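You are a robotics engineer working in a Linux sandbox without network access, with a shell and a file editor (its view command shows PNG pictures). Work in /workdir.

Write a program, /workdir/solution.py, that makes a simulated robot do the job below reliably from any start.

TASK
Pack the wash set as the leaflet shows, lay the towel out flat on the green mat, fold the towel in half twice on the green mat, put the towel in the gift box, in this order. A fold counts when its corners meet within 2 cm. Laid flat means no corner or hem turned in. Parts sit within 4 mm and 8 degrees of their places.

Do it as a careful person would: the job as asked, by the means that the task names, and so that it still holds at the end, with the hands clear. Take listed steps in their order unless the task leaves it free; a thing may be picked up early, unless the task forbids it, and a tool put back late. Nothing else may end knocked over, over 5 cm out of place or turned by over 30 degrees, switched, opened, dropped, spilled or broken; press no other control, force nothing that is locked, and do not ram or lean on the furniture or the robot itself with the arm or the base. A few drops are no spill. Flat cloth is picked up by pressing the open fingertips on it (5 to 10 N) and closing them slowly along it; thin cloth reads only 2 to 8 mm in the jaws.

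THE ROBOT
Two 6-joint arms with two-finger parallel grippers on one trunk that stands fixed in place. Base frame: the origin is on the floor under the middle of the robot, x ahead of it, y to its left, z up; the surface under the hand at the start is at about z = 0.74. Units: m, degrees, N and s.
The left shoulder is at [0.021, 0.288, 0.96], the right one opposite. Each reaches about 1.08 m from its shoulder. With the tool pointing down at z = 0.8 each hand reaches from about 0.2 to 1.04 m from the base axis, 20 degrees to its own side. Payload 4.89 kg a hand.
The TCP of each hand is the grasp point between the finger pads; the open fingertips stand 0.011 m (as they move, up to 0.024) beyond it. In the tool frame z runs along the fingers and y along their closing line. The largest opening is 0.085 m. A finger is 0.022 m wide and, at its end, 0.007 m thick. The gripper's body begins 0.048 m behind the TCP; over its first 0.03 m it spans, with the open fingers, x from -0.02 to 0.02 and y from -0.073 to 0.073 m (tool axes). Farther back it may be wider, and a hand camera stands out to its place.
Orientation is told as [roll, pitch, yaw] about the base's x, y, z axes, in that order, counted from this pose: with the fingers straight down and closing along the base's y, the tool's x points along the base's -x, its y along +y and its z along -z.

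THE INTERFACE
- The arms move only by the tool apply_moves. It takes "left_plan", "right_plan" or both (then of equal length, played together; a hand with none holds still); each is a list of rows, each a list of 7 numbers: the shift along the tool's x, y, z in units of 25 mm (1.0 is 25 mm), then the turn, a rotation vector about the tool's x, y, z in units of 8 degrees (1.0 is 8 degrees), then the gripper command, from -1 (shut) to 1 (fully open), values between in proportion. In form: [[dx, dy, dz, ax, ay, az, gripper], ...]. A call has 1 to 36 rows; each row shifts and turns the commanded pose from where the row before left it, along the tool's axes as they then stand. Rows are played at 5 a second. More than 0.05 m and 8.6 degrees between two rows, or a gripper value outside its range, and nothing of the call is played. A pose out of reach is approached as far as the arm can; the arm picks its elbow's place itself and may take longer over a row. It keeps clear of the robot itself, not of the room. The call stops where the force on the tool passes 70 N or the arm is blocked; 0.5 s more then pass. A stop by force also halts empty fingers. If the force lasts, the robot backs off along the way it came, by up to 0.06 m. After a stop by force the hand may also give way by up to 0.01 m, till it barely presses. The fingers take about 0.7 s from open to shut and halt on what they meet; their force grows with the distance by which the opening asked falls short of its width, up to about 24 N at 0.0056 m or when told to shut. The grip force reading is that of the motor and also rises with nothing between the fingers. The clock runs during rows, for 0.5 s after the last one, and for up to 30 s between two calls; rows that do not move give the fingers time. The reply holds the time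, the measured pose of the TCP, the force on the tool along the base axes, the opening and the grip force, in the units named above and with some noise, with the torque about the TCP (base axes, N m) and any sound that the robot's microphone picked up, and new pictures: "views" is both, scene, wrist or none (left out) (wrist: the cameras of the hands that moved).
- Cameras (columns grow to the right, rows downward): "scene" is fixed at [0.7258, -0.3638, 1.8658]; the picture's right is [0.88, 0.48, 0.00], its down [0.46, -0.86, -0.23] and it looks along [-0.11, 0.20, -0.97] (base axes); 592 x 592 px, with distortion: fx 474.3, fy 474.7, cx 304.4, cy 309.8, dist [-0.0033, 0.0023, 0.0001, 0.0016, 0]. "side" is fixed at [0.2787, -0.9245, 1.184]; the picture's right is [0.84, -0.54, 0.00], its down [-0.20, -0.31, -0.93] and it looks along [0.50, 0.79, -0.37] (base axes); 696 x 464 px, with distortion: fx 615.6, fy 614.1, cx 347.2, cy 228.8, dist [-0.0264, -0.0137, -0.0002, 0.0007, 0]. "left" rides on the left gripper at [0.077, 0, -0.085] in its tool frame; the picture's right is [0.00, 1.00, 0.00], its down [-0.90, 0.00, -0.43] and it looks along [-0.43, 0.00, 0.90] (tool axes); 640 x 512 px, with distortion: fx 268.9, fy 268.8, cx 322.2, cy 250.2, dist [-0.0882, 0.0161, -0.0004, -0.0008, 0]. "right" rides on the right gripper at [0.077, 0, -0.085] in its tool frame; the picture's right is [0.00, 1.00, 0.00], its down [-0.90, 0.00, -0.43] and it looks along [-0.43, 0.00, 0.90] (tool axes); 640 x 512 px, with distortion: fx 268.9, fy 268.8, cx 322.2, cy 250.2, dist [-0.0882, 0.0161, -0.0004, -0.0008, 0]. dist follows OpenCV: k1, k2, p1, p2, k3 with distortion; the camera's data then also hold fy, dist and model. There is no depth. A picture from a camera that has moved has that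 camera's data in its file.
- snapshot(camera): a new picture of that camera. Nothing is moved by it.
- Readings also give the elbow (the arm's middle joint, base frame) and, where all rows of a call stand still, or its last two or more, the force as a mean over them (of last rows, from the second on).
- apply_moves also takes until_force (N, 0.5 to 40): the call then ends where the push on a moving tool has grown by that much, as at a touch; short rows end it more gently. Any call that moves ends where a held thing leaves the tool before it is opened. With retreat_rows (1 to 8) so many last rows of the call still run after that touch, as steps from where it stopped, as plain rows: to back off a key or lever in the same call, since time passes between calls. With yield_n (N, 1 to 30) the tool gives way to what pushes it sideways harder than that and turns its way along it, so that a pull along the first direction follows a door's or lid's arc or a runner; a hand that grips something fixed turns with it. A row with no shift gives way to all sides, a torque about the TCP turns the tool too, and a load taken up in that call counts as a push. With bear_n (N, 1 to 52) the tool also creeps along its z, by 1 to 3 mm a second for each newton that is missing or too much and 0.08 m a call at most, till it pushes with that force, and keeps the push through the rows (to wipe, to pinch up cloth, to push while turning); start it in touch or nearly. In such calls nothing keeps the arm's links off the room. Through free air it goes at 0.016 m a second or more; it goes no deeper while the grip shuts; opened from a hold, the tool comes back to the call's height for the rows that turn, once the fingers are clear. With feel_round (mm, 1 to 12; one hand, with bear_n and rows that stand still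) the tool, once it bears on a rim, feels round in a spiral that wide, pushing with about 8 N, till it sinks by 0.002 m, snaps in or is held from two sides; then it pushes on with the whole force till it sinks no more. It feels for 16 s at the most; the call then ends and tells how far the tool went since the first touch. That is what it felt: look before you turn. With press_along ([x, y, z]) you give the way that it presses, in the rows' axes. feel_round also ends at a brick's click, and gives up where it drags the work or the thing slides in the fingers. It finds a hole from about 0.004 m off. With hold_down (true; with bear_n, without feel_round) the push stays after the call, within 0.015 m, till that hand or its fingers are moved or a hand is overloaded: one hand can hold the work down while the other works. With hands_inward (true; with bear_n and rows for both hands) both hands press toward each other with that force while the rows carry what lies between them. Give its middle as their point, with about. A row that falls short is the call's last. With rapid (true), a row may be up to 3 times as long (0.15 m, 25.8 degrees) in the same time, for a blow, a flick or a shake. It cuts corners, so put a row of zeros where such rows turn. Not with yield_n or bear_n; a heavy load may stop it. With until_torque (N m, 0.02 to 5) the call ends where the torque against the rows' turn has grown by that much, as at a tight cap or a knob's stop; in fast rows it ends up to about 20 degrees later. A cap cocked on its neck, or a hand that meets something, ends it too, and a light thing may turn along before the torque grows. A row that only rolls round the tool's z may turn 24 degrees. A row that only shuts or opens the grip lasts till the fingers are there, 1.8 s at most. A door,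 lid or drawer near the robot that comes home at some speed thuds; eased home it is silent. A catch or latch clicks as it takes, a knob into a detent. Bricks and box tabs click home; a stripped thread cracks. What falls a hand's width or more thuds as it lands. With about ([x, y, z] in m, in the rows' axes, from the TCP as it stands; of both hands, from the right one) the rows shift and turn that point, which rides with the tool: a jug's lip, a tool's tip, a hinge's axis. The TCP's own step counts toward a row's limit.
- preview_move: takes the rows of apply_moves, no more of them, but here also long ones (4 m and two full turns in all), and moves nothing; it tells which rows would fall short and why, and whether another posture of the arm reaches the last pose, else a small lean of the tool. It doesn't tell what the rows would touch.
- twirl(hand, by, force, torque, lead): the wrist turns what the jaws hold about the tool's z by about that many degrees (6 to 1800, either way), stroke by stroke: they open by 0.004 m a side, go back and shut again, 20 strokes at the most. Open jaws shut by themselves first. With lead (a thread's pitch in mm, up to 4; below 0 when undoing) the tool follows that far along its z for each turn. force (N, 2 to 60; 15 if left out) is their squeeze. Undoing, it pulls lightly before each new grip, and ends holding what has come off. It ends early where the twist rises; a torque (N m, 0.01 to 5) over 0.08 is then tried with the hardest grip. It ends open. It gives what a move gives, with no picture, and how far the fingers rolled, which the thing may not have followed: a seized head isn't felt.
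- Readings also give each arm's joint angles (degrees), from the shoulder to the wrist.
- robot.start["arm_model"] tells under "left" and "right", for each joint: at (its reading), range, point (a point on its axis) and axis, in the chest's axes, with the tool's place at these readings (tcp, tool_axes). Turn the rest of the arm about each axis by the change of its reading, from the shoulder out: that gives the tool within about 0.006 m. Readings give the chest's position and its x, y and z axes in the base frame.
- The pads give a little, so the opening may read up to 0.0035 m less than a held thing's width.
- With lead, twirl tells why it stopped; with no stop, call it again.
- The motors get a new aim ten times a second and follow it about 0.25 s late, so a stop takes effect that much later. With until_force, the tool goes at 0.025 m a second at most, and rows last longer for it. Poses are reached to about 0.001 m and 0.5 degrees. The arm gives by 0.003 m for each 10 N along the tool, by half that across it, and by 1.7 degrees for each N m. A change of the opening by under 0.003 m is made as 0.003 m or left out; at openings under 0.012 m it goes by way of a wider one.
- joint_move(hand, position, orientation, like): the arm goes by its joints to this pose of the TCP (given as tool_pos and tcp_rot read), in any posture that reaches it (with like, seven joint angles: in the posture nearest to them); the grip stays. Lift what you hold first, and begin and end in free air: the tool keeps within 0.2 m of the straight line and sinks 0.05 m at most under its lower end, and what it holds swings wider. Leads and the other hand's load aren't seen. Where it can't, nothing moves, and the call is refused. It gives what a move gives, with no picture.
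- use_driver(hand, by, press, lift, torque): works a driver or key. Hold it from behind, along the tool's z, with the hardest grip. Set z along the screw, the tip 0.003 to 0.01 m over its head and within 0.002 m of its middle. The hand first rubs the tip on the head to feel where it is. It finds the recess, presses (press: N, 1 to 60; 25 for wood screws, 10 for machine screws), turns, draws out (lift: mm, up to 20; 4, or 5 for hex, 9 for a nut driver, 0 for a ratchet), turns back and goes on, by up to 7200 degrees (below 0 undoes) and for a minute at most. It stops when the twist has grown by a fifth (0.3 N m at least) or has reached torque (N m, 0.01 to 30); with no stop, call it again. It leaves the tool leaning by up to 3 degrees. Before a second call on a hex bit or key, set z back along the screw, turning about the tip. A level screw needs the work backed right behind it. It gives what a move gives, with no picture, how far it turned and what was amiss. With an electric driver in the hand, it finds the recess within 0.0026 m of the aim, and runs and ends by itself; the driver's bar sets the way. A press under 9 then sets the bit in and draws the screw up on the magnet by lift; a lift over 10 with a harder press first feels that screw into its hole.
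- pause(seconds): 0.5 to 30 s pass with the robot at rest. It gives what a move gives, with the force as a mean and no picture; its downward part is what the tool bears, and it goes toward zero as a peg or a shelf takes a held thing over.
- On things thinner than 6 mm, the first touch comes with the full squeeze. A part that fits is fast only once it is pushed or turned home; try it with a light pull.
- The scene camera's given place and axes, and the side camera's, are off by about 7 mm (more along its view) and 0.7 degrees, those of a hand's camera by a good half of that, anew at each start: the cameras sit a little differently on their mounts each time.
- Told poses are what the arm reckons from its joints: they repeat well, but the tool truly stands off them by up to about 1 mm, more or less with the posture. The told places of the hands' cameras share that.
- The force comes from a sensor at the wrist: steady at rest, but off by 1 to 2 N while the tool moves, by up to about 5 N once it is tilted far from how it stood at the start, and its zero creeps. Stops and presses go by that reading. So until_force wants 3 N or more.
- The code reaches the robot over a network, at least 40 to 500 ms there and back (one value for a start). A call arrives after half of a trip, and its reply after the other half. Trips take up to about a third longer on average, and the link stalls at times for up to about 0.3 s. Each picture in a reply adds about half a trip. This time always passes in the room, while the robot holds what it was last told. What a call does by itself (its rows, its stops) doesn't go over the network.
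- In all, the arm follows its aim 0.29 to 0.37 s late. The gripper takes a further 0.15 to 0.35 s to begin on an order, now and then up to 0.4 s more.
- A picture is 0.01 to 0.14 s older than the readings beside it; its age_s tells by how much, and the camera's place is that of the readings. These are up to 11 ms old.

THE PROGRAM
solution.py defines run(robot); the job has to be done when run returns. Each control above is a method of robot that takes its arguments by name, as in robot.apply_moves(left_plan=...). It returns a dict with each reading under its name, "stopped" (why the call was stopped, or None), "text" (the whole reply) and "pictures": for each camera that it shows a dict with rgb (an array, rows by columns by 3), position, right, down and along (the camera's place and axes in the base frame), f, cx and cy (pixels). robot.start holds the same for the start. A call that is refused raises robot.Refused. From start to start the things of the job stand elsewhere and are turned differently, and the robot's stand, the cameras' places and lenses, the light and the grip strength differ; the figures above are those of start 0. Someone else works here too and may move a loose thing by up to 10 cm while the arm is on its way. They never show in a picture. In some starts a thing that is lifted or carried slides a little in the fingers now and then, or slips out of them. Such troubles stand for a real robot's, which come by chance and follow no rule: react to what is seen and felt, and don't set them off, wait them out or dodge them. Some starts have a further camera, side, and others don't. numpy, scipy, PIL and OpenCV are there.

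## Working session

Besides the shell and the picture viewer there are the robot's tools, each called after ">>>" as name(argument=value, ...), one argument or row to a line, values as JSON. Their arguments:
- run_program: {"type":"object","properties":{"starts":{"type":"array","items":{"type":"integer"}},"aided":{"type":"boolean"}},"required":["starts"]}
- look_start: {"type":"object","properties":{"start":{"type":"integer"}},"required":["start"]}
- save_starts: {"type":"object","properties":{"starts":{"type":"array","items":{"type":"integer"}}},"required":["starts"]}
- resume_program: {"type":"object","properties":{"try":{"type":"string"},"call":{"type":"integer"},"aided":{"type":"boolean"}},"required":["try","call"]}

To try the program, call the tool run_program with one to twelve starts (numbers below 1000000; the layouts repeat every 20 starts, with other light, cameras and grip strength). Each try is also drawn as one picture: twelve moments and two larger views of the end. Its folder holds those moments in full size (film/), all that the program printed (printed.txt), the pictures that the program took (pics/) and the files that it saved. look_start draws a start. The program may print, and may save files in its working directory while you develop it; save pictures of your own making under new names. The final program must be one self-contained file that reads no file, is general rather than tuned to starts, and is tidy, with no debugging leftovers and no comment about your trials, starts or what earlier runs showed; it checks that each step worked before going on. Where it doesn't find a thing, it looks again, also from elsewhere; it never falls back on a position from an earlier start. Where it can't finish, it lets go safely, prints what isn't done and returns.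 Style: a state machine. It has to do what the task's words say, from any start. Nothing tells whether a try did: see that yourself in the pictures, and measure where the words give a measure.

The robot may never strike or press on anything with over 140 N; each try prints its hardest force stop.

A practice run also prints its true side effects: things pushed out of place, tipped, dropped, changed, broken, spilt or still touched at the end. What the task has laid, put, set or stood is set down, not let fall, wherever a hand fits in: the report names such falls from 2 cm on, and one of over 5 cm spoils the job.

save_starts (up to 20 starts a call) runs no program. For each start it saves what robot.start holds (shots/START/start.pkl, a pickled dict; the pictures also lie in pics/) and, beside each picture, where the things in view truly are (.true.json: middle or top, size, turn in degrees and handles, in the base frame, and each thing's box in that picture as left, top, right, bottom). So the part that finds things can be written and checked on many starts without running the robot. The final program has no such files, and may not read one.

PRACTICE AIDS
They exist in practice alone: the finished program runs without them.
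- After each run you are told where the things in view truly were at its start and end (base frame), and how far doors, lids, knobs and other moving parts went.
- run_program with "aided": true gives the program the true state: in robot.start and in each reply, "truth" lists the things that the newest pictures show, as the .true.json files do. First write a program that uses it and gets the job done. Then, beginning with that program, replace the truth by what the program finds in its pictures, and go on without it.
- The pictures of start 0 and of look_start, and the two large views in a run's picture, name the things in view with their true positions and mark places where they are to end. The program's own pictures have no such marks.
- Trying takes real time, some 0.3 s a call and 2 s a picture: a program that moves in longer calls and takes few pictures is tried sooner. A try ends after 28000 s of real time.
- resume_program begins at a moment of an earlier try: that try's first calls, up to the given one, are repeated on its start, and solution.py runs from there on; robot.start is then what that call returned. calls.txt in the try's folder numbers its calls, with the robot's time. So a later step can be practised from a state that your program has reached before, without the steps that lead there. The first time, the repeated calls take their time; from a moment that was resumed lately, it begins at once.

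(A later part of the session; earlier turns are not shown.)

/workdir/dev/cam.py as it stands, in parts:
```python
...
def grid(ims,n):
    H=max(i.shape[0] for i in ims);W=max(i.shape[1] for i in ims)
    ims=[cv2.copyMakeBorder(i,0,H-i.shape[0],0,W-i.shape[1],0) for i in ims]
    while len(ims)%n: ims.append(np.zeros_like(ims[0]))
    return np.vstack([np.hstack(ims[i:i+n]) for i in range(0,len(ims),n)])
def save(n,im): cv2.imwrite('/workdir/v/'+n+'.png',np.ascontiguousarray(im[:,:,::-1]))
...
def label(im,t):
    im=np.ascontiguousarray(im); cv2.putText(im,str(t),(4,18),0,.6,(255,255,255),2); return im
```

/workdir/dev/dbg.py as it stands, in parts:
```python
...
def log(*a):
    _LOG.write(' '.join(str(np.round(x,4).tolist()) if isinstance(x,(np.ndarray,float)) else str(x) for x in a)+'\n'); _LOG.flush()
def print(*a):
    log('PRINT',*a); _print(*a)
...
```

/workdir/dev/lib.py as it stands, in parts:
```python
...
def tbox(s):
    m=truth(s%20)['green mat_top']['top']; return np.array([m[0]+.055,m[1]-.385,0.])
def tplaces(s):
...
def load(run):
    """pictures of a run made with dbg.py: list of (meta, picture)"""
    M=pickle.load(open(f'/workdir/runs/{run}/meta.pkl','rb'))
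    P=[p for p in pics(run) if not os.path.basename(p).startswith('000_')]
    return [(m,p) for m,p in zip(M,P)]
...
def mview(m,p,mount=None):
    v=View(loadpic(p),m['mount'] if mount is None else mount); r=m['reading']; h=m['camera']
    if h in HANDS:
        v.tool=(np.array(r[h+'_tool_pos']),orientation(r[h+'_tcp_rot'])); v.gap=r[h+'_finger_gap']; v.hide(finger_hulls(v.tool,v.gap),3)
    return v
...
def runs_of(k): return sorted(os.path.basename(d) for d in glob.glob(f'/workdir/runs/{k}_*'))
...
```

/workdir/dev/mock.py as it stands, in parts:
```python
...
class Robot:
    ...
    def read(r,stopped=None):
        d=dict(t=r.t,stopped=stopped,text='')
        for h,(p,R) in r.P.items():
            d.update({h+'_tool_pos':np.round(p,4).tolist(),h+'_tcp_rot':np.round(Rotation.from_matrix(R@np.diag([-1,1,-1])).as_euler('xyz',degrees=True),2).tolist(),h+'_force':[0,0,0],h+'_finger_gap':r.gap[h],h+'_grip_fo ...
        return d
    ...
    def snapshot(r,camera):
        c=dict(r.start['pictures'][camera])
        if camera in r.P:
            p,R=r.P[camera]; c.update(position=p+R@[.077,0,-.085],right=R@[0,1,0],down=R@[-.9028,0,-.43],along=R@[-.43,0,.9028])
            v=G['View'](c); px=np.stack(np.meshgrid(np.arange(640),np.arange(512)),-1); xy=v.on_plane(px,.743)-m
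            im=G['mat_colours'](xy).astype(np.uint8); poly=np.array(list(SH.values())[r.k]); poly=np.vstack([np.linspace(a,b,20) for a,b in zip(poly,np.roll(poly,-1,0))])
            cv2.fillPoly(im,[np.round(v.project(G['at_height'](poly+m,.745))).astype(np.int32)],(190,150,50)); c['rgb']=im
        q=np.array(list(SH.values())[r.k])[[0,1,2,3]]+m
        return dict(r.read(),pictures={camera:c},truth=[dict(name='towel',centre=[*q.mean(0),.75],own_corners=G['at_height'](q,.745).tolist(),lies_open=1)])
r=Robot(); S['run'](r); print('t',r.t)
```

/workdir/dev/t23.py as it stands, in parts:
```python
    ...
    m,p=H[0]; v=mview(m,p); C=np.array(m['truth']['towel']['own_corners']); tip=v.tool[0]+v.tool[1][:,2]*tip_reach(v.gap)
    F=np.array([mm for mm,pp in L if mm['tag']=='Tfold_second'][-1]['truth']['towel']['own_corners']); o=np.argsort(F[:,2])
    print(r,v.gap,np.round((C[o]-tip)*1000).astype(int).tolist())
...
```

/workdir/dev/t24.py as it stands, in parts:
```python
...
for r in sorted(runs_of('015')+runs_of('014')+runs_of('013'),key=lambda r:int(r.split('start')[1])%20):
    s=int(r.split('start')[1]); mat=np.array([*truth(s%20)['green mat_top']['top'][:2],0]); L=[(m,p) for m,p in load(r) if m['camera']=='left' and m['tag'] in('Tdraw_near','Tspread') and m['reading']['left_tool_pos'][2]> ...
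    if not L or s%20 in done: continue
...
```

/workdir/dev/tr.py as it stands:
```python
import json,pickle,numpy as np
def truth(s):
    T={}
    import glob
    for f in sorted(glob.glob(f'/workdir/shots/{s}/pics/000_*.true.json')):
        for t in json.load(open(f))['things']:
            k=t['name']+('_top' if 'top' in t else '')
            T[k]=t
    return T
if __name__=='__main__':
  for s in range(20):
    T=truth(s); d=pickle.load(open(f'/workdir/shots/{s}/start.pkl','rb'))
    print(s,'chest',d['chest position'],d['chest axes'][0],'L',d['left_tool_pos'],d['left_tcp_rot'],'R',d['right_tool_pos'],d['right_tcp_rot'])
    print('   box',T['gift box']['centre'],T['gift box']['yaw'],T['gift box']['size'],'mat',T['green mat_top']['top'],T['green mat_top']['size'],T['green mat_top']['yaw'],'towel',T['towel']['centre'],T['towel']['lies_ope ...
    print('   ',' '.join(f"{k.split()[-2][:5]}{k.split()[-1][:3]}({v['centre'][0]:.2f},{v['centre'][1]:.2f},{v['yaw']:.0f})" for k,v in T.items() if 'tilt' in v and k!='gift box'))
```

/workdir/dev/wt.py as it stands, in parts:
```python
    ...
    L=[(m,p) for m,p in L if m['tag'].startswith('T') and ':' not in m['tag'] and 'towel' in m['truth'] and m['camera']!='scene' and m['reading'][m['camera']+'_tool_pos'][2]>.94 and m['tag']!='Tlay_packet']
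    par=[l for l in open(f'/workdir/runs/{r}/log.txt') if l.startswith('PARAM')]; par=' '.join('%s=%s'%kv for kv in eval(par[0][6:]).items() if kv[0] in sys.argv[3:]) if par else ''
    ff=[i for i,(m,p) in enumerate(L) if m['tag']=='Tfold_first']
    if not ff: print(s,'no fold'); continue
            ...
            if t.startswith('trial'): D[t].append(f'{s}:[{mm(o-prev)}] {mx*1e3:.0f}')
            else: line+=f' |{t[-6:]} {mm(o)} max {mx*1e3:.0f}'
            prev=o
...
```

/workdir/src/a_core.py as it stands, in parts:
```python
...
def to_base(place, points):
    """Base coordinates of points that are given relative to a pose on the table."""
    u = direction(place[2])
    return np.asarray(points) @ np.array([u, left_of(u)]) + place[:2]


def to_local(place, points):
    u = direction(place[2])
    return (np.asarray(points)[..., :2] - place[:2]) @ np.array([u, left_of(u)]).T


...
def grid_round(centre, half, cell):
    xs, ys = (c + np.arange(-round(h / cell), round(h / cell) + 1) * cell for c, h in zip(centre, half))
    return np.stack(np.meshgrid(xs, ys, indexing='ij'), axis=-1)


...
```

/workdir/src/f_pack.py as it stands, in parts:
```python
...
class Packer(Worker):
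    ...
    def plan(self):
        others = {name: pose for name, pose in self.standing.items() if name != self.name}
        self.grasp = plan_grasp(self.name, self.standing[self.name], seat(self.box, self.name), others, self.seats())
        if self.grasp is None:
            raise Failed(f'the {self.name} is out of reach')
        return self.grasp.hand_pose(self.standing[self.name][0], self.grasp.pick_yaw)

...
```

>>> run_program(
  starts=[0,3,4,5,6,7,10,11,13,16,18,19],
  aided=true,
)

```text
start 0: the program ran to its end; ended at 254 s after 117 calls; force stops 0; side effects: none; picture: runs/016_start0/film.png
truly, at the start (base frame, m): tooth mug middle [0.62, -0.503, 0.785], turned -72.0 degrees; shampoo bottle middle [0.649, -0.417, 0.786], turned 130.0 degrees; shower gel bottle middle [0.771, -0.551, 0.786], turned -139.0 degrees; toothpaste tube middle [0.59, -0.313, 0.793], turned 129.0 degrees; travel toothbrush middle [0.639, -0.353, 0.797], turned -66.0 degrees; guest soap middle [0.636, -0.257, 0.773], turned 0.0 degrees; floss pack middle [0.585, -0.167, 0.769], turned 69.0 degrees; towel middle [0.763, 0.457, 0.759], its own corners [[0.733, 0.541, 0.745], [0.813, 0.446, 0.742], [0.751, 0.326, 0.743], [0.667, 0.498, 0.744]], 35% lying open; green mat top [0.77, 0.105, 0.742], turned -90.0 degrees; gift box top [0.825, -0.218, 0.744], turned -90.0 degrees; gift box middle [0.825, -0.28, 0.76], turned -90.0 degrees
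truly, at the end (base frame, m): tooth mug middle [0.62, -0.503, 0.785], turned -72.0 degrees; shampoo bottle middle [0.649, -0.417, 0.786], turned 130.0 degrees; shower gel bottle middle [0.771, -0.551, 0.786], turned -139.0 degrees; toothpaste tube middle [0.59, -0.313, 0.793], turned 129.0 degrees; travel toothbrush middle [0.639, -0.353, 0.797], turned -66.0 degrees; guest soap middle [0.636, -0.257, 0.773], turned 0.0 degrees; floss pack middle [0.585, -0.167, 0.769], turned 69.0 degrees; towel middle [0.806, -0.219, 0.757], its own corners [[0.741, -0.289, 0.758], [0.723, -0.286, 0.753], [0.733, -0.293, 0.747], [0.753, -0.29, 0.764]], 27% lying open; green mat top [0.77, 0.105, 0.742], turned -90.0 degrees; gift box top [0.825, -0.218, 0.744], turned -90.0 degrees; gift box middle [0.825, -0.28, 0.76], turned -90.0 degrees; leaflet middle [1.06, -0.316, 0.873], turned -90.0 degrees
spread*2

start 3: the program ran to its end; ended at 266 s after 122 calls; force stops 0; side effects: none; picture: runs/016_start3/film.png
truly, at the start (base frame, m): tooth mug middle [0.508, -0.223, 0.785], turned 44.0 degrees; shampoo bottle middle [0.55, -0.039, 0.786], turned -28.0 degrees; shower gel bottle middle [0.571, -0.312, 0.786], turned -108.0 degrees; toothpaste tube middle [0.513, -0.37, 0.793], turned -112.0 degrees; travel toothbrush middle [0.506, -0.127, 0.797], turned -116.0 degrees; guest soap middle [0.721, -0.423, 0.773], turned 87.0 degrees; floss pack middle [0.547, -0.119, 0.769], turned -96.0 degrees; towel middle [0.605, 0.449, 0.758], its own corners [[0.61, 0.538, 0.744], [0.655, 0.422, 0.743], [0.535, 0.32, 0.745], [0.532, 0.512, 0.743]], 37% lying open; green mat top [0.67, 0.205, 0.742], turned -90.0 degrees; gift box top [0.725, -0.118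, 0.744], turned -90.0 degrees; gift box middle [0.725, -0.18, 0.76], turned -90.0 degrees
truly, at the end (base frame, m): tooth mug middle [0.508, -0.223, 0.785], turned 44.0 degrees; shampoo bottle middle [0.55, -0.039, 0.786], turned -28.0 degrees; shower gel bottle middle [0.571, -0.312, 0.786], turned -108.0 degrees; toothpaste tube middle [0.513, -0.37, 0.793], turned -112.0 degrees; travel toothbrush middle [0.506, -0.127, 0.797], turned -116.0 degrees; guest soap middle [0.721, -0.423, 0.773], turned 87.0 degrees; floss pack middle [0.547, -0.119, 0.769], turned -96.0 degrees; towel middle [0.491, 0.143, 0.753], its own corners [[0.477, 0.044, 0.745], [0.411, 0.089, 0.727], [0.417, 0.081, 0.727], [0.521, 0.046, 0.755]], 26% lying open; green mat top [0.67, 0.205, 0.742], turned -90.0 degrees; gift box top [0.725, -0.118, 0.744], turned -90.0 degrees; gift box middle [0.725, -0.18, 0.76], turned -90.0 degrees; leaflet middle [1.039, -0.109, 0.873], turned -82.0 degrees
drag*2

start 4: the program crashed; ended at 259 s after 112 calls; force stops 0; side effects: ws towel on the floor; picture: runs/016_start4/film.png
truly, at the start (base frame, m): tooth mug middle [0.687, -0.471, 0.785], turned -111.0 degrees; shampoo bottle middle [0.653, -0.11, 0.786], turned 24.0 degrees; shower gel bottle middle [0.645, -0.347, 0.786], turned -9.0 degrees; toothpaste tube middle [0.725, -0.211, 0.793], turned -164.0 degrees; travel toothbrush middle [0.676, -0.3, 0.797], turned -93.0 degrees; guest soap middle [0.629, -0.163, 0.773], turned -10.0 degrees; floss pack middle [0.714, -0.15, 0.769], turned 143.0 degrees; towel middle [0.801, 0.359, 0.759], its own corners [[0.825, 0.445, 0.744], [0.838, 0.321, 0.742], [0.7, 0.261, 0.745], [0.755, 0.454, 0.743]], 37%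 lying open; green mat top [0.82, 0.105, 0.742], turned -90.0 degrees; gift box top [0.875, -0.218, 0.744], turned -90.0 degrees
truly, at the end (base frame, m): tooth mug middle [0.687, -0.471, 0.785], turned -111.0 degrees; shampoo bottle middle [0.653, -0.11, 0.786], turned 24.0 degrees; shower gel bottle middle [0.645, -0.347, 0.786], turned -9.0 degrees; toothpaste tube middle [0.725, -0.211, 0.793], turned -164.0 degrees; travel toothbrush middle [0.676, -0.3, 0.797], turned -93.0 degrees; guest soap middle [0.629, -0.163, 0.773], turned -10.0 degrees; floss pack middle [0.714, -0.15, 0.769], turned 143.0 degrees; towel middle [0.552, 0.053, 0.008], its own corners [[0.442, 0.179, 0.007], [0.704, 0.078, 0.008], [0.702, 0.077, 0.003], [0.423, 0.101, 0.003]], 48% lying open; green mat top [0.82, 0.105, 0.742], turned -90.0 degrees; gift box top [0.875, -0.218, 0.744], turned -90.0 degrees; gift box middle [0.875, -0.28, 0.76], turned -90.0 degrees
Traceback (most recent call last):
  File "solution.py", line 1550, in run
    log('STATE',n,j.name); seq.append(n); state=state()
                                                ~~~~~^^
  File "solution.py", line 1606, in take_packet
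    for i in range(3): trial(s,P['V'] if i==0 else 0,i==2)
                       ~~~~~^^^^^^^^^^^^^^^^^^^^^^^^^^^^^^
  File "solution.py", line 1587, in trial
    lookp(s,'slid'); nr,fr,fl,nl=s.towel.corners(); y=to_local(s.mat,s.towel.middle)[1]; log('   slid',to_local(s.mat,(fr+fl)/2)[0]-length-TABLE_EDGE,y,heading(fl-fr)-90)
                                 ^^^^^^^^^^^^^^^
AttributeError: 'NoneType' object has no attribute 'corners'

start 5: the program ran to its end; ended at 323 s after 143 calls; force stops 0; side effects: none; picture: runs/016_start5/film.png
truly, at the start (base frame, m): tooth mug middle [0.623, -0.402, 0.785], turned -177.0 degrees; shampoo bottle middle [0.664, -0.189, 0.786], turned 11.0 degrees; shower gel bottle middle [0.744, -0.547, 0.786], turned -156.0 degrees; toothpaste tube middle [0.706, -0.131, 0.793], turned -45.0 degrees; travel toothbrush middle [0.686, -0.241, 0.797], turned -74.0 degrees; guest soap middle [0.661, -0.317, 0.773], turned -68.0 degrees; floss pack middle [0.713, -0.413, 0.769], turned -167.0 degrees; towel middle [0.786, 0.403, 0.759], its own corners [[0.785, 0.491, 0.744], [0.837, 0.38, 0.742], [0.737, 0.278, 0.745], [0.708, 0.461, 0.744]], 36% lying open; green mat top [0.82, 0.105, 0.742], turned -90.0 degrees; gift box top [0.875, -0.218, 0.744], turned -90.0 degrees; gift box middle [0.875, -0.28, 0.76], turned -90.0 degrees
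truly, at the end (base frame, m): tooth mug middle [0.623, -0.402, 0.785], turned -177.0 degrees; shampoo bottle middle [0.664, -0.189, 0.786], turned 11.0 degrees; shower gel bottle middle [0.744, -0.547, 0.786], turned -156.0 degrees; toothpaste tube middle [0.706, -0.131, 0.793], turned -45.0 degrees; travel toothbrush middle [0.686, -0.241, 0.797], turned -74.0 degrees; guest soap middle [0.661, -0.317, 0.773], turned -68.0 degrees; floss pack middle [0.713, -0.413, 0.769], turned -167.0 degrees; towel middle [0.858, -0.218, 0.756], its own corners [[0.79, -0.29, 0.758], [0.78, -0.285, 0.75], [0.795, -0.288, 0.747], [0.794, -0.286, 0.764]], 27% lying open; green mat top [0.82, 0.105, 0.742], turned -90.0 degrees; gift box top [0.875, -0.218, 0.744], turned -90.0 degrees; gift box middle [0.875, -0.28, 0.76], turned -90.0 degrees; leaflet middle [1.174, -0.203, 0.873], turned -94.0 degrees
drag*4

start 6: the program ran to its end; ended at 296 s after 114 calls; force stops 0; side effects: none; picture: runs/016_start6/film.png
truly, at the start (base frame, m): tooth mug middle [0.733, -0.352, 0.785], turned -85.0 degrees; shampoo bottle middle [0.695, -0.163, 0.786], turned 81.0 degrees; shower gel bottle middle [0.674, -0.274, 0.786], turned -60.0 degrees; toothpaste tube middle [0.71, -0.028, 0.793], turned 147.0 degrees; travel toothbrush middle [0.778, -0.254, 0.797], turned -75.0 degrees; guest soap middle [0.717, -0.218, 0.773], turned 161.0 degrees; floss pack middle [0.769, -0.111, 0.769], turned 48.0 degrees; towel middle [0.81, 0.483, 0.758], its own corners [[0.809, 0.573, 0.744], [0.863, 0.461, 0.743], [0.746, 0.35, 0.745], [0.732, 0.545, 0.744]], 37% lying open; green mat top [0.87, 0.205, 0.742], turned -90.0 degrees; gift box top [0.925, -0.118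, 0.744], turned -90.0 degrees; gift box middle [0.925, -0.18, 0.76], turned -90.0 degrees
truly, at the end (base frame, m): tooth mug middle [0.733, -0.352, 0.785], turned -85.0 degrees; shampoo bottle middle [0.695, -0.163, 0.786], turned 81.0 degrees; shower gel bottle middle [0.674, -0.274, 0.786], turned -60.0 degrees; toothpaste tube middle [0.71, -0.028, 0.793], turned 146.0 degrees; travel toothbrush middle [0.778, -0.254, 0.797], turned -75.0 degrees; guest soap middle [0.717, -0.218, 0.773], turned 161.0 degrees; floss pack middle [0.767, -0.112, 0.769], turned 47.0 degrees; towel middle [0.911, -0.12, 0.756], its own corners [[0.842, -0.188, 0.759], [0.834, -0.188, 0.753], [0.839, -0.188, 0.747], [0.855, -0.191, 0.764]], 27% lying open; green mat top [0.87, 0.205, 0.742], turned -90.0 degrees; gift box top [0.925, -0.118, 0.744], turned -90.0 degrees; gift box middle [0.925, -0.18, 0.76], turned -90.0 degrees; leaflet middle [1.231, -0.042, 0.873], turned -77.0 degrees

start 7: the program ran to its end; ended at 276 s after 114 calls; force stops 0; side effects: none; picture: runs/016_start7/film.png
truly, at the start (base frame, m): tooth mug middle [0.616, -0.329, 0.785], turned 85.0 degrees; shampoo bottle middle [0.601, -0.022, 0.786], turned 101.0 degrees; shower gel bottle middle [0.685, -0.39, 0.786], turned 63.0 degrees; toothpaste tube middle [0.624, -0.189, 0.793], turned -125.0 degrees; travel toothbrush middle [0.586, -0.135, 0.797], turned -113.0 degrees; guest soap middle [0.644, -0.086, 0.773], turned 86.0 degrees; floss pack middle [0.654, -0.023, 0.769], turned -61.0 degrees; towel middle [0.784, 0.524, 0.758], its own corners [[0.738, 0.604, 0.745], [0.835, 0.525, 0.742], [0.785, 0.388, 0.745], [0.68, 0.556, 0.743]], 36% lying open;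 green mat top [0.77, 0.205, 0.742], turned -90.0 degrees; gift box top [0.825, -0.118, 0.744], turned -90.0 degrees; gift box middle [0.825, -0.18, 0.76], turned -90.0 degrees
truly, at the end (base frame, m): tooth mug middle [0.616, -0.329, 0.785], turned 85.0 degrees; shampoo bottle middle [0.601, -0.022, 0.786], turned 101.0 degrees; shower gel bottle middle [0.685, -0.39, 0.786], turned 63.0 degrees; toothpaste tube middle [0.624, -0.189, 0.793], turned -125.0 degrees; travel toothbrush middle [0.586, -0.135, 0.797], turned -113.0 degrees; guest soap middle [0.644, -0.086, 0.773], turned 86.0 degrees; floss pack middle [0.654, -0.023, 0.769], turned -61.0 degrees; towel middle [0.817, -0.126, 0.762], its own corners [[0.754, -0.049, 0.747], [0.768, -0.039, 0.747], [0.729, -0.126, 0.774], [0.751, -0.081, 0.746]], 26% lying open; green mat top [0.77, 0.205, 0.742], turned -90.0 degrees; gift box top [0.825, -0.118, 0.744], turned -90.0 degrees; gift box middle [0.825, -0.18, 0.76], turned -90.0 degrees; leaflet middle [1.162, -0.069, 0.873], turned -93.0 degrees

start 10: the program crashed; ended at 234 s after 99 calls; force stops 0; side effects: ws towel on the floor; picture: runs/016_start10/film.png
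truly, at the start (base frame, m): tooth mug middle [0.539, -0.594, 0.785], turned -151.0 degrees; shampoo bottle middle [0.567, -0.229, 0.786], turned -111.0 degrees; shower gel bottle middle [0.515, -0.516, 0.786], turned 114.0 degrees; toothpaste tube middle [0.565, -0.458, 0.793], turned 6.0 degrees; travel toothbrush middle [0.572, -0.418, 0.797], turned -90.0 degrees; guest soap middle [0.495, -0.367, 0.773], turned 89.0 degrees; floss pack middle [0.551, -0.332, 0.769], turned -15.0 degrees; towel middle [0.699, 0.331, 0.757], its own corners [[0.663, 0.415, 0.744], [0.757, 0.329, 0.742], [0.693, 0.193, 0.745], [0.589, 0.366, 0.744]], 37% lying open; green mat top [0.67, 0.005, 0.742], turned -90.0 degrees; gift box top [0.725, -0.318, 0.744], turned -90.0 degrees; gift box middle [0.725, -0.38, 0.76], turned -90.0 degrees
truly, at the end (base frame, m): tooth mug middle [0.539, -0.594, 0.785], turned -151.0 degrees; shampoo bottle middle [0.567, -0.229, 0.786], turned -111.0 degrees; shower gel bottle middle [0.515, -0.516, 0.786], turned 114.0 degrees; toothpaste tube middle [0.565, -0.458, 0.793], turned 6.0 degrees; travel toothbrush middle [0.572, -0.418, 0.797], turned -90.0 degrees; guest soap middle [0.495, -0.367, 0.773], turned 89.0 degrees; floss pack middle [0.551, -0.332, 0.769], turned -15.0 degrees; towel middle [0.439, -0.046, 0.015], its own corners [[0.374, -0.148, 0.005], [0.4, -0.154, 0.019], [0.398, -0.097, 0.023], [0.323, -0.033, 0.01]], 32% lying open; green mat top [0.67, 0.005, 0.742], turned -90.0 degrees; gift box top [0.725, -0.318, 0.744], turned -90.0 degrees; gift box middle [0.725, -0.38, 0.76], turned -90.0 degrees
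Traceback (most recent call last):
  File "solution.py", line 1550, in run
    log('STATE',n,j.name); seq.append(n); state=state()
                                                ~~~~~^^
  File "solution.py", line 1606, in take_packet
    for i in range(3): trial(s,P['V'] if i==0 else 0,i==2)
                       ~~~~~^^^^^^^^^^^^^^^^^^^^^^^^^^^^^^
  File "solution.py", line 1587, in trial
    lookp(s,'slid'); nr,fr,fl,nl=s.towel.corners(); y=to_local(s.mat,s.towel.middle)[1]; log('   slid',to_local(s.mat,(fr+fl)/2)[0]-length-TABLE_EDGE,y,heading(fl-fr)-90)
                                 ^^^^^^^^^^^^^^^
AttributeError: 'NoneType' object has no attribute 'corners'

start 11: the program ran to its end; ended at 290 s after 114 calls; force stops 0; side effects: none; picture: runs/016_start11/film.png
truly, at the start (base frame, m): tooth mug middle [0.809, -0.554, 0.785], turned -83.0 degrees; shampoo bottle middle [0.721, -0.149, 0.787], turned 100.0 degrees; shower gel bottle middle [0.716, -0.397, 0.786], turned -8.0 degrees; toothpaste tube middle [0.692, -0.474, 0.793], turned -76.0 degrees; travel toothbrush middle [0.767, -0.403, 0.797], turned -77.0 degrees; guest soap middle [0.749, -0.299, 0.773], turned 10.0 degrees; floss pack middle [0.694, -0.217, 0.769], turned -75.0 degrees; towel middle [0.841, 0.357, 0.758], its own corners [[0.846, 0.446, 0.744], [0.891, 0.331, 0.743], [0.768, 0.228, 0.745], [0.768, 0.422, 0.744]], 37% lying open; green mat top [0.87, 0.055, 0.742], turned -90.0 degrees; gift box top [0.925, -0.268, 0.744], turned -90.0 degrees; gift box middle [0.925, -0.33, 0.76], turned -90.0 degrees
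truly, at the end (base frame, m): tooth mug middle [0.809, -0.554, 0.785], turned -83.0 degrees; shampoo bottle middle [0.721, -0.149, 0.787], turned 100.0 degrees; shower gel bottle middle [0.716, -0.397, 0.786], turned -8.0 degrees; toothpaste tube middle [0.692, -0.474, 0.793], turned -76.0 degrees; travel toothbrush middle [0.767, -0.403, 0.797], turned -77.0 degrees; guest soap middle [0.749, -0.299, 0.773], turned 10.0 degrees; floss pack middle [0.694, -0.217, 0.769], turned -75.0 degrees; towel middle [0.913, -0.266, 0.756], its own corners [[0.986, -0.337, 0.747], [0.966, -0.342, 0.751], [0.97, -0.337, 0.747], [0.991, -0.327, 0.761]], 27% lying open; green mat top [0.87, 0.055, 0.742], turned -90.0 degrees; gift box top [0.925, -0.268, 0.744], turned -90.0 degrees; gift box middle [0.925, -0.33, 0.76], turned -90.0 degrees; leaflet middle [1.216, -0.3, 0.873], turned -96.0 degrees

start 13: the program ran to its end; ended at 255 s after 114 calls; force stops 0; side effects: none; picture: runs/016_start13/film.png
truly, at the start (base frame, m): tooth mug middle [0.645, -0.449, 0.785], turned 163.0 degrees; shampoo bottle middle [0.639, -0.366, 0.786], turned 60.0 degrees; shower gel bottle middle [0.657, -0.193, 0.786], turned 41.0 degrees; toothpaste tube middle [0.593, -0.114, 0.793], turned -73.0 degrees; travel toothbrush middle [0.686, -0.305, 0.797], turned -102.0 degrees; guest soap middle [0.591, -0.187, 0.773], turned -156.0 degrees; floss pack middle [0.597, -0.279, 0.769], turned 142.0 degrees; towel middle [0.709, 0.383, 0.757], its own corners [[0.68, 0.471, 0.745], [0.767, 0.373, 0.743], [0.686, 0.24, 0.745], [0.612, 0.422, 0.744]], 38% lying open; green mat top [0.77, 0.105, 0.742], turned -90.0 degrees; gift box top [0.825, -0.218, 0.744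], turned -90.0 degrees; gift box middle [0.825, -0.28, 0.76], turned -90.0 degrees
truly, at the end (base frame, m): tooth mug middle [0.645, -0.449, 0.785], turned 163.0 degrees; shampoo bottle middle [0.639, -0.366, 0.786], turned 60.0 degrees; shower gel bottle middle [0.657, -0.193, 0.786], turned 41.0 degrees; toothpaste tube middle [0.593, -0.114, 0.793], turned -73.0 degrees; travel toothbrush middle [0.686, -0.305, 0.797], turned -102.0 degrees; guest soap middle [0.591, -0.187, 0.773], turned -156.0 degrees; floss pack middle [0.597, -0.279, 0.769], turned 142.0 degrees; towel middle [0.82, -0.216, 0.76], its own corners [[0.776, -0.307, 0.751], [0.837, -0.227, 0.803], [0.722, -0.276, 0.769], [0.766, -0.25, 0.781]], 32% lying open; green mat top [0.77, 0.105, 0.742], turned -90.0 degrees; gift box top [0.825, -0.218, 0.744], turned -90.0 degrees; gift box middle [0.825, -0.28, 0.76], turned -90.0 degrees; leaflet middle [1.085, -0.203, 0.873], turned -98.0 degrees

start 16: the program crashed; ended at 202 s after 99 calls; force stops 0; side effects: none; picture: runs/016_start16/film.png
truly, at the start (base frame, m): tooth mug middle [0.55, -0.498, 0.785], turned 36.0 degrees; shampoo bottle middle [0.576, -0.127, 0.786], turned -149.0 degrees; shower gel bottle middle [0.547, -0.401, 0.786], turned 29.0 degrees; toothpaste tube middle [0.545, -0.267, 0.793], turned 180.0 degrees; travel toothbrush middle [0.485, -0.279, 0.797], turned -78.0 degrees; guest soap middle [0.511, -0.139, 0.773], turned 179.0 degrees; floss pack middle [0.537, -0.203, 0.769], turned 75.0 degrees; towel middle [0.685, 0.378, 0.758], its own corners [[0.651, 0.461, 0.745], [0.74, 0.37, 0.742], [0.677, 0.244, 0.745], [0.591, 0.413, 0.743]], 36% lying open; green mat top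 [0.67, 0.105, 0.742], turned -90.0 degrees; gift box top [0.725, -0.218, 0.744], turned -90.0 degrees; gift box middle [0.725, -0.28, 0.76], turned -90.0 degrees
truly, at the end (base frame, m): tooth mug middle [0.55, -0.498, 0.785], turned 36.0 degrees; shampoo bottle middle [0.576, -0.127, 0.786], turned -149.0 degrees; shower gel bottle middle [0.547, -0.401, 0.786], turned 29.0 degrees; toothpaste tube middle [0.545, -0.267, 0.793], turned 180.0 degrees; travel toothbrush middle [0.485, -0.279, 0.797], turned -78.0 degrees; guest soap middle [0.511, -0.139, 0.773], turned 179.0 degrees; floss pack middle [0.537, -0.203, 0.769], turned 75.0 degrees; towel middle [0.452, 0.044, 0.735], its own corners [[0.435, -0.044, 0.756], [0.434, -0.013, 0.647], [0.441, -0.022, 0.652], [0.403, -0.021, 0.722]], 19% lying open; green mat top [0.67, 0.105, 0.742], turned -90.0 degrees; gift box top [0.725, -0.218, 0.744], turned -90.0 degrees; gift box middle [0.725, -0.28, 0.76], turned -90.0 degrees
Traceback (most recent call last):
  File "solution.py", line 1550, in run
    log('STATE',n,j.name); seq.append(n); state=state()
                                                ~~~~~^^
  File "solution.py", line 1606, in take_packet
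    for i in range(3): trial(s,P['V'] if i==0 else 0,i==2)
                       ~~~~~^^^^^^^^^^^^^^^^^^^^^^^^^^^^^^
  File "solution.py", line 1587, in trial
    lookp(s,'slid'); nr,fr,fl,nl=s.towel.corners(); y=to_local(s.mat,s.towel.middle)[1]; log('   slid',to_local(s.mat,(fr+fl)/2)[0]-length-TABLE_EDGE,y,heading(fl-fr)-90)
                                 ^^^^^^^^^^^^^^^
AttributeError: 'NoneType' object has no attribute 'corners'

start 18: the program ran to its end; ended at 258 s after 114 calls; force stops 0; side effects: none; picture: runs/016_start18/film.png
truly, at the start (base frame, m): tooth mug middle [0.679, -0.554, 0.785], turned -123.0 degrees; shampoo bottle middle [0.559, -0.169, 0.786], turned -160.0 degrees; shower gel bottle middle [0.602, -0.432, 0.786], turned -50.0 degrees; toothpaste tube middle [0.619, -0.139, 0.793], turned 121.0 degrees; travel toothbrush middle [0.624, -0.329, 0.797], turned -77.0 degrees; guest soap middle [0.574, -0.351, 0.773], turned -49.0 degrees; floss pack middle [0.604, -0.268, 0.769], turned 64.0 degrees; towel middle [0.742, 0.356, 0.758], its own corners [[0.747, 0.446, 0.744], [0.793, 0.331, 0.743], [0.664, 0.226, 0.745], [0.668, 0.423, 0.744]], 38% lying open; green mat top [0.72, 0.105, 0.742], turned -90.0 degrees; gift box top [0.775, -0.218, 0.744], turned -90.0 degrees; gift box middle [0.775, -0.28, 0.76], turned -90.0 degrees
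truly, at the end (base frame, m): tooth mug middle [0.679, -0.554, 0.785], turned -123.0 degrees; shampoo bottle middle [0.559, -0.169, 0.786], turned -160.0 degrees; shower gel bottle middle [0.602, -0.432, 0.786], turned -50.0 degrees; toothpaste tube middle [0.619, -0.139, 0.793], turned 121.0 degrees; travel toothbrush middle [0.624, -0.329, 0.797], turned -77.0 degrees; guest soap middle [0.574, -0.351, 0.773], turned -49.0 degrees; floss pack middle [0.604, -0.268, 0.769], turned 64.0 degrees; towel middle [0.762, -0.216, 0.756], its own corners [[0.706, -0.292, 0.753], [0.678, -0.277, 0.752], [0.685, -0.29, 0.747], [0.719, -0.299, 0.76]], 28% lying open; green mat top [0.72, 0.105, 0.742], turned -90.0 degrees; gift box top [0.775, -0.218, 0.744], turned -90.0 degrees; gift box middle [0.775, -0.28, 0.76], turned -90.0 degrees; leaflet middle [1.064, -0.123, 0.873], turned -87.0 degrees

start 19: the program ran to its end; ended at 255 s after 114 calls; force stops 0; side effects: none; picture: runs/016_start19/film.png
truly, at the start (base frame, m): tooth mug middle [0.656, -0.285, 0.785], turned 76.0 degrees; shampoo bottle middle [0.653, -0.154, 0.786], turned -167.0 degrees; shower gel bottle middle [0.727, -0.462, 0.786], turned 48.0 degrees; toothpaste tube middle [0.727, -0.265, 0.793], turned -98.0 degrees; travel toothbrush middle [0.738, -0.343, 0.797], turned -85.0 degrees; guest soap middle [0.709, -0.4, 0.773], turned 11.0 degrees; floss pack middle [0.715, -0.152, 0.769], turned 22.0 degrees; towel middle [0.875, 0.393, 0.76], its own corners [[0.894, 0.478, 0.744], [0.908, 0.36, 0.742], [0.8, 0.292, 0.745], [0.818, 0.477, 0.743]], 34% lying open; green mat top [0.82, 0.105, 0.742], turned -90.0 degrees; gift box top [0.875, -0.218, 0.744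], turned -90.0 degrees
truly, at the end (base frame, m): tooth mug middle [0.656, -0.285, 0.785], turned 76.0 degrees; shampoo bottle middle [0.653, -0.154, 0.786], turned -167.0 degrees; shower gel bottle middle [0.727, -0.462, 0.786], turned 48.0 degrees; toothpaste tube middle [0.727, -0.265, 0.793], turned -98.0 degrees; travel toothbrush middle [0.738, -0.343, 0.797], turned -85.0 degrees; guest soap middle [0.709, -0.4, 0.773], turned 11.0 degrees; floss pack middle [0.715, -0.152, 0.769], turned 22.0 degrees; towel middle [0.867, -0.216, 0.757], its own corners [[0.796, -0.286, 0.758], [0.791, -0.283, 0.752], [0.796, -0.285, 0.747], [0.812, -0.294, 0.761]], 26% lying open; green mat top [0.82, 0.105, 0.742], turned -90.0 degrees; gift box top [0.875, -0.218, 0.744], turned -90.0 degrees; gift box middle [0.875, -0.28, 0.76], turned -90.0 degrees; leaflet middle [1.144, -0.115, 0.873], turned -101.0 degrees
```

```bash
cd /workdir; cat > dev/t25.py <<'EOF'
from lib import *
mm=lambda a:' '.join('%d,%d'%tuple(x) for x in np.round(np.array(a).reshape(-1,2)*1000))
rows=[]; res=.002
for r in sorted(runs_of(sys.argv[1]),key=lambda r:int(r.split('start')[1])):
    s=int(r.split('start')[1]); mat=np.array([*truth(s%20)['green mat_top']['top'][:2],0]); L=load(r); log=open(f'/workdir/runs/{r}/log.txt').read().split('\n')
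    P_=eval([l for l in log if l.startswith('PARAM')][0][6:]); V=P_.get('V',-90)
    L=[(m,p) for m,p in L if ':' not in m['tag'] and 'towel' in m['truth'] and m['reading'][m['camera']+'_tool_pos'][2]>.94]
    ff=[i for i,(m,p) in enumerate(L) if m['tag']=='Tfold_first']; 
    if not ff: continue
    C=np.array(L[ff[-1]-1][0]['truth']['towel']['own_corners']); k=np.argsort(C[:,1]); order=[*sorted(k[:2],key=lambda i:-C[i,0]),*sorted(k[2:],key=lambda i:C[i,0])]
    st=[l[11:] for l in log if l.startswith('STATE trial')]; sl=[l.split()[1:] for l in log if l.startswith('   slid')]; cl=[l.split()[1] for l in log if l.startswith('   clamp')]
    row=[]; k=0; line=''
    for m,p in L[ff[-1]:]:
        t=m['tag'][1:]
        if t in('fold_first','draw_near'): continue
        C=np.array(m['truth']['towel']['own_corners'])[order,:2]; o=C[1:]-C[0]; mx=np.linalg.norm(C[:,None]-C[None],axis=-1).max()
        if t!='fold_second': o=to_local(np.array([0,0,V]),o)
        if t=='fold_second': print(s,mat[0],'fold',mm(o),f'max {mx*1e3:.0f}',{k:P_[k] for k in sys.argv[2:]})
        elif t=='slid': line=f'    {st[k]} | slid {sl[k] if k<len(sl) else ""} {mm(o)}'.replace("'",'')
        else: print(line,'| gap',cl[k],'|',mm(o),f'max {mx*1e3:.0f}'); k+=1
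        v=mview(m,p); cx,cy=(0.055,-0.32) if m['camera']=='right' else (-.12,-.06)
        g=to_base(mat,grid_round((cx,cy),(0.16,0.14),res))[::-1,::-1]; im=np.ascontiguousarray(v.plan(v.rgb,g,0.755))
        for c in C: cv2.circle(im,tuple(int(round(x)) for x in (((cx+.16,cy+.14)-to_local(mat,c))/res)[::-1]),2,(255,0,0))
        row.append(label(im,f"{s} {t[:10]}"))
    N=7; row=row[:N]; rows+=row+[np.zeros((5,5,3),np.uint8)]*(N-len(row))
save('a',grid(rows,14))
EOF
cd dev; python3 t25.py 016; cd ..; grep -H "stopped" runs/016*/log.txt | grep -v "\[drag\]" | sed 's/.*start//; s/log.txt: *//; s/t=.*gf=[0-9.]*//' | cut -c1-150
```

```text
0 0.77 fold -1,-3 -2,-8 -9,0 max 11 {}
     V-90 over0.042 th58 rz0.765 5 | slid [-0.0464, -0.0586, 3.7779] -2,-6 -2,-10 -11,-8 | gap 0.014 | -6,-11 -5,-5 -7,5 max 16
     V-90 over0.042 th40 rz0.765 5 | slid [-0.0404, -0.06, 4.49] -6,-10 -4,-10 -8,-4 | gap 0.0155 | -8,-13 -7,-3 -7,9 max 22
     V-90 over0.042 th58 rz0.765 3 | slid [-0.0396, -0.0589, 4.2285] -9,-10 -7,-7 -7,2 | gap 0.0137 | -7,-10 -4,8 -3,20 max 30
3 0.67 fold -3,-1 -4,-6 -12,4 max 13 {}
     V-90 over0.032 th58 rz0.777 3 | slid [-0.041, -0.0648, 10.4557] -4,-3 -5,-9 -13,-3 | gap 0.0853 | -3,-2 32,126 -29,84 max 133
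     V-90 over0.032 th40 rz0.777 5 | slid [-0.0297, -0.0626, 8.3566] -6,-3 46,113 -14,76 | gap 0.0047 | -8,-5 46,70 45,114 max 130
     V-90 over0.042 th58 rz0.765 5 | slid [-0.041, -0.0673, 13.5412] -8,-6 37,60 35,104 | gap 0.0853 | -8,-6 37,60 35,104 max 118
4 0.82 fold -1,1 0,-1 3,11 max 12 {}
     V180 over0.042 th58 rz0.777 5 | slid [-0.0429, -0.0554, -4.7325] 3,1 7,1 14,15 | gap 0.0128 | -12,-7 -10,-9 0,12 max 23
     V180 over0.032 th40 rz0.777 3 | slid [-0.0301, -0.0601, 1.7006] 0,-7 3,-9 11,12 | gap 0.0124 | -14,-11 -36,-7 -63,23 max 67
5 0.82 fold -3,-10 1,-5 -9,-3 max 10 {}
     V-90 over0.032 th40 rz0.777 3 | slid [-0.0367, -0.0675, 11.3911] -2,-10 1,-7 -11,-6 | gap 0.0135 | -3,-15 0,-8 -8,-6 max 15
     V-90 over0.042 th40 rz0.777 3 | slid [-0.0112, -0.0622, 6.7289] -4,-14 0,-8 -8,-6 | gap 0.0096 | -6,-16 -1,-7 -7,-5 max 17
     V-90 over0.032 th40 rz0.777 3 | slid [-0.0308, -0.0601, 4.187] -6,-15 -1,-8 -7,-7 | gap 0.0106 | -3,-15 2,-5 -2,-1 max 15
6 0.87 fold 0,-2 0,-5 -5,5 max 11 {}
     V-90 over0.032 th40 rz0.765 5 | slid [-0.0373, -0.0615, 5.3689] 0,-3 0,-7 -5,-1 | gap 0.0112 | 3,-7 3,-4 3,10 max 17
     V-90 over0.032 th40 rz0.765 5 | slid [-0.0329, -0.0596, 5.0836] 2,-8 2,-6 2,6 | gap 0.0104 | 1,-5 0,1 1,15 max 20
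     V-90 over0.042 th40 rz0.777 3 | slid [-0.0283, -0.06, 6.159] 0,-6 0,0 1,14 | gap 0.01 | 0,-5 0,3 3,16 max 21
7 0.77 fold -4,-3 -2,6 2,15 max 19 {}
     V180 over0.042 th40 rz0.777 5 | slid [-0.0432, -0.0587, -5.5221] -1,-2 4,7 11,19 | gap 0.0139 | -4,-102 5,-93 10,-72 max 102
     V180 over0.032 th58 rz0.765 5 | slid [-0.0291, -0.0632, -0.6032] -18,-100 -9,-91 -2,-69 | gap 0.0115 | -21,-100 -14,-94 -5,-71 max 102
     V180 over0.032 th40 rz0.777 3 | slid [-0.0241, -0.0622, -2.0421] -38,-97 -29,-90 -20,-65 | gap 0.0121 | -39,-87 -25,-77 -22,-45 max 95
10 0.67 fold -1,4 1,7 3,15 max 15 {}
     V0 over0.042 th40 rz0.765 5 | slid [-0.0435, -0.0611, -2.5746] -1,4 1,6 3,15 | gap 0.0168 | 3,0 13,7 17,18 max 25
     V0 over0.032 th58 rz0.765 5 | slid [-0.0315, -0.0601, -4.513] 3,0 11,6 16,17 | gap 0.0851 | -1,0 7,6 12,18 max 22
11 0.87 fold 0,-2 1,0 -5,8 max 11 {}
     V0 over0.032 th40 rz0.777 5 | slid [-0.0308, -0.0622, -1.5953] -1,-2 0,0 -6,8 | gap 0.0115 | -3,-4 11,-1 11,10 max 20
     V0 over0.042 th40 rz0.777 3 | slid [-0.0268, -0.059, -2.3291] -3,-4 11,-1 10,10 | gap 0.0096 | -15,-5 6,1 7,10 max 27
     V0 over0.042 th58 rz0.765 3 | slid [-0.0408, -0.0591, -3.3065] -15,-5 5,1 5,10 | gap 0.0124 | -4,-5 16,0 21,10 max 29
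13 0.77 fold -2,0 1,1 3,11 max 12 {}
     V-90 over0.042 th40 rz0.777 3 | slid [-0.0415, -0.0607, 2.6627] -2,-4 1,-12 2,-5 | gap 0.0127 | -89,52 -13,43 -54,-10 max 103
     V-90 over0.032 th58 rz0.777 5 | slid [-0.0253, -0.0578, 5.3073] -70,51 10,17 -51,-9 | gap 0.0127 | -68,113 13,53 -45,28 max 132
     V-90 over0.042 th40 rz0.765 3 | slid [-0.0358, -0.0608, 6.299] -79,91 14,35 -48,17 | gap 0.0101 | -49,115 31,54 -26,44 max 125
16 0.67 fold -4,-6 -7,-8 -17,-3 max 17 {}
     V-90 over0.032 th58 rz0.777 5 | slid [-0.035, -0.0579, 4.9165] -3,-6 -7,-11 -17,-7 | gap 0.0848 | -6,-7 24,90 -3,43 max 102
     V-90 over0.042 th58 rz0.765 3 | slid [-0.0365, -0.062, 3.1364] -7,-8 24,76 0,28 | gap 0.0853 | -6,-8 25,73 1,24 max 87
18 0.72 fold -10,0 0,7 1,10 max 15 {}
     V-90 over0.032 th40 rz0.777 3 | slid [-0.0368, -0.0646, 1.3383] -11,-2 1,-3 2,-3 | gap 0.0121 | -15,-11 -1,4 2,10 max 27
     V-90 over0.032 th40 rz0.765 5 | slid [-0.0287, -0.0604, 2.8171] -16,-10 -2,2 1,8 | gap 0.0177 | -13,-8 1,17 7,25 max 39
     V-90 over0.042 th58 rz0.765 3 | slid [-0.0371, -0.0606, 2.8805] -14,-4 1,9 7,16 | gap 0.0116 | -13,-7 2,21 9,34 max 47
19 0.82 fold -1,2 -1,2 3,10 max 10 {}
     V-90 over0.032 th58 rz0.777 5 | slid [-0.0315, -0.0629, 0.3205] -4,-6 -1,-10 2,-4 | gap 0.0101 | -2,-4 0,-2 7,12 max 18
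     V-90 over0.032 th58 rz0.765 5 | slid [-0.0317, -0.0595, 2.6163] -3,-8 -1,-11 6,0 | gap 0.0108 | -2,-5 1,0 9,14 max 22
     V-90 over0.032 th58 rz0.765 5 | slid [-0.0326, -0.0598, 4.061] -4,-8 0,-7 7,7 | gap 0.0108 | -2,-5 1,0 9,16 max 24
```

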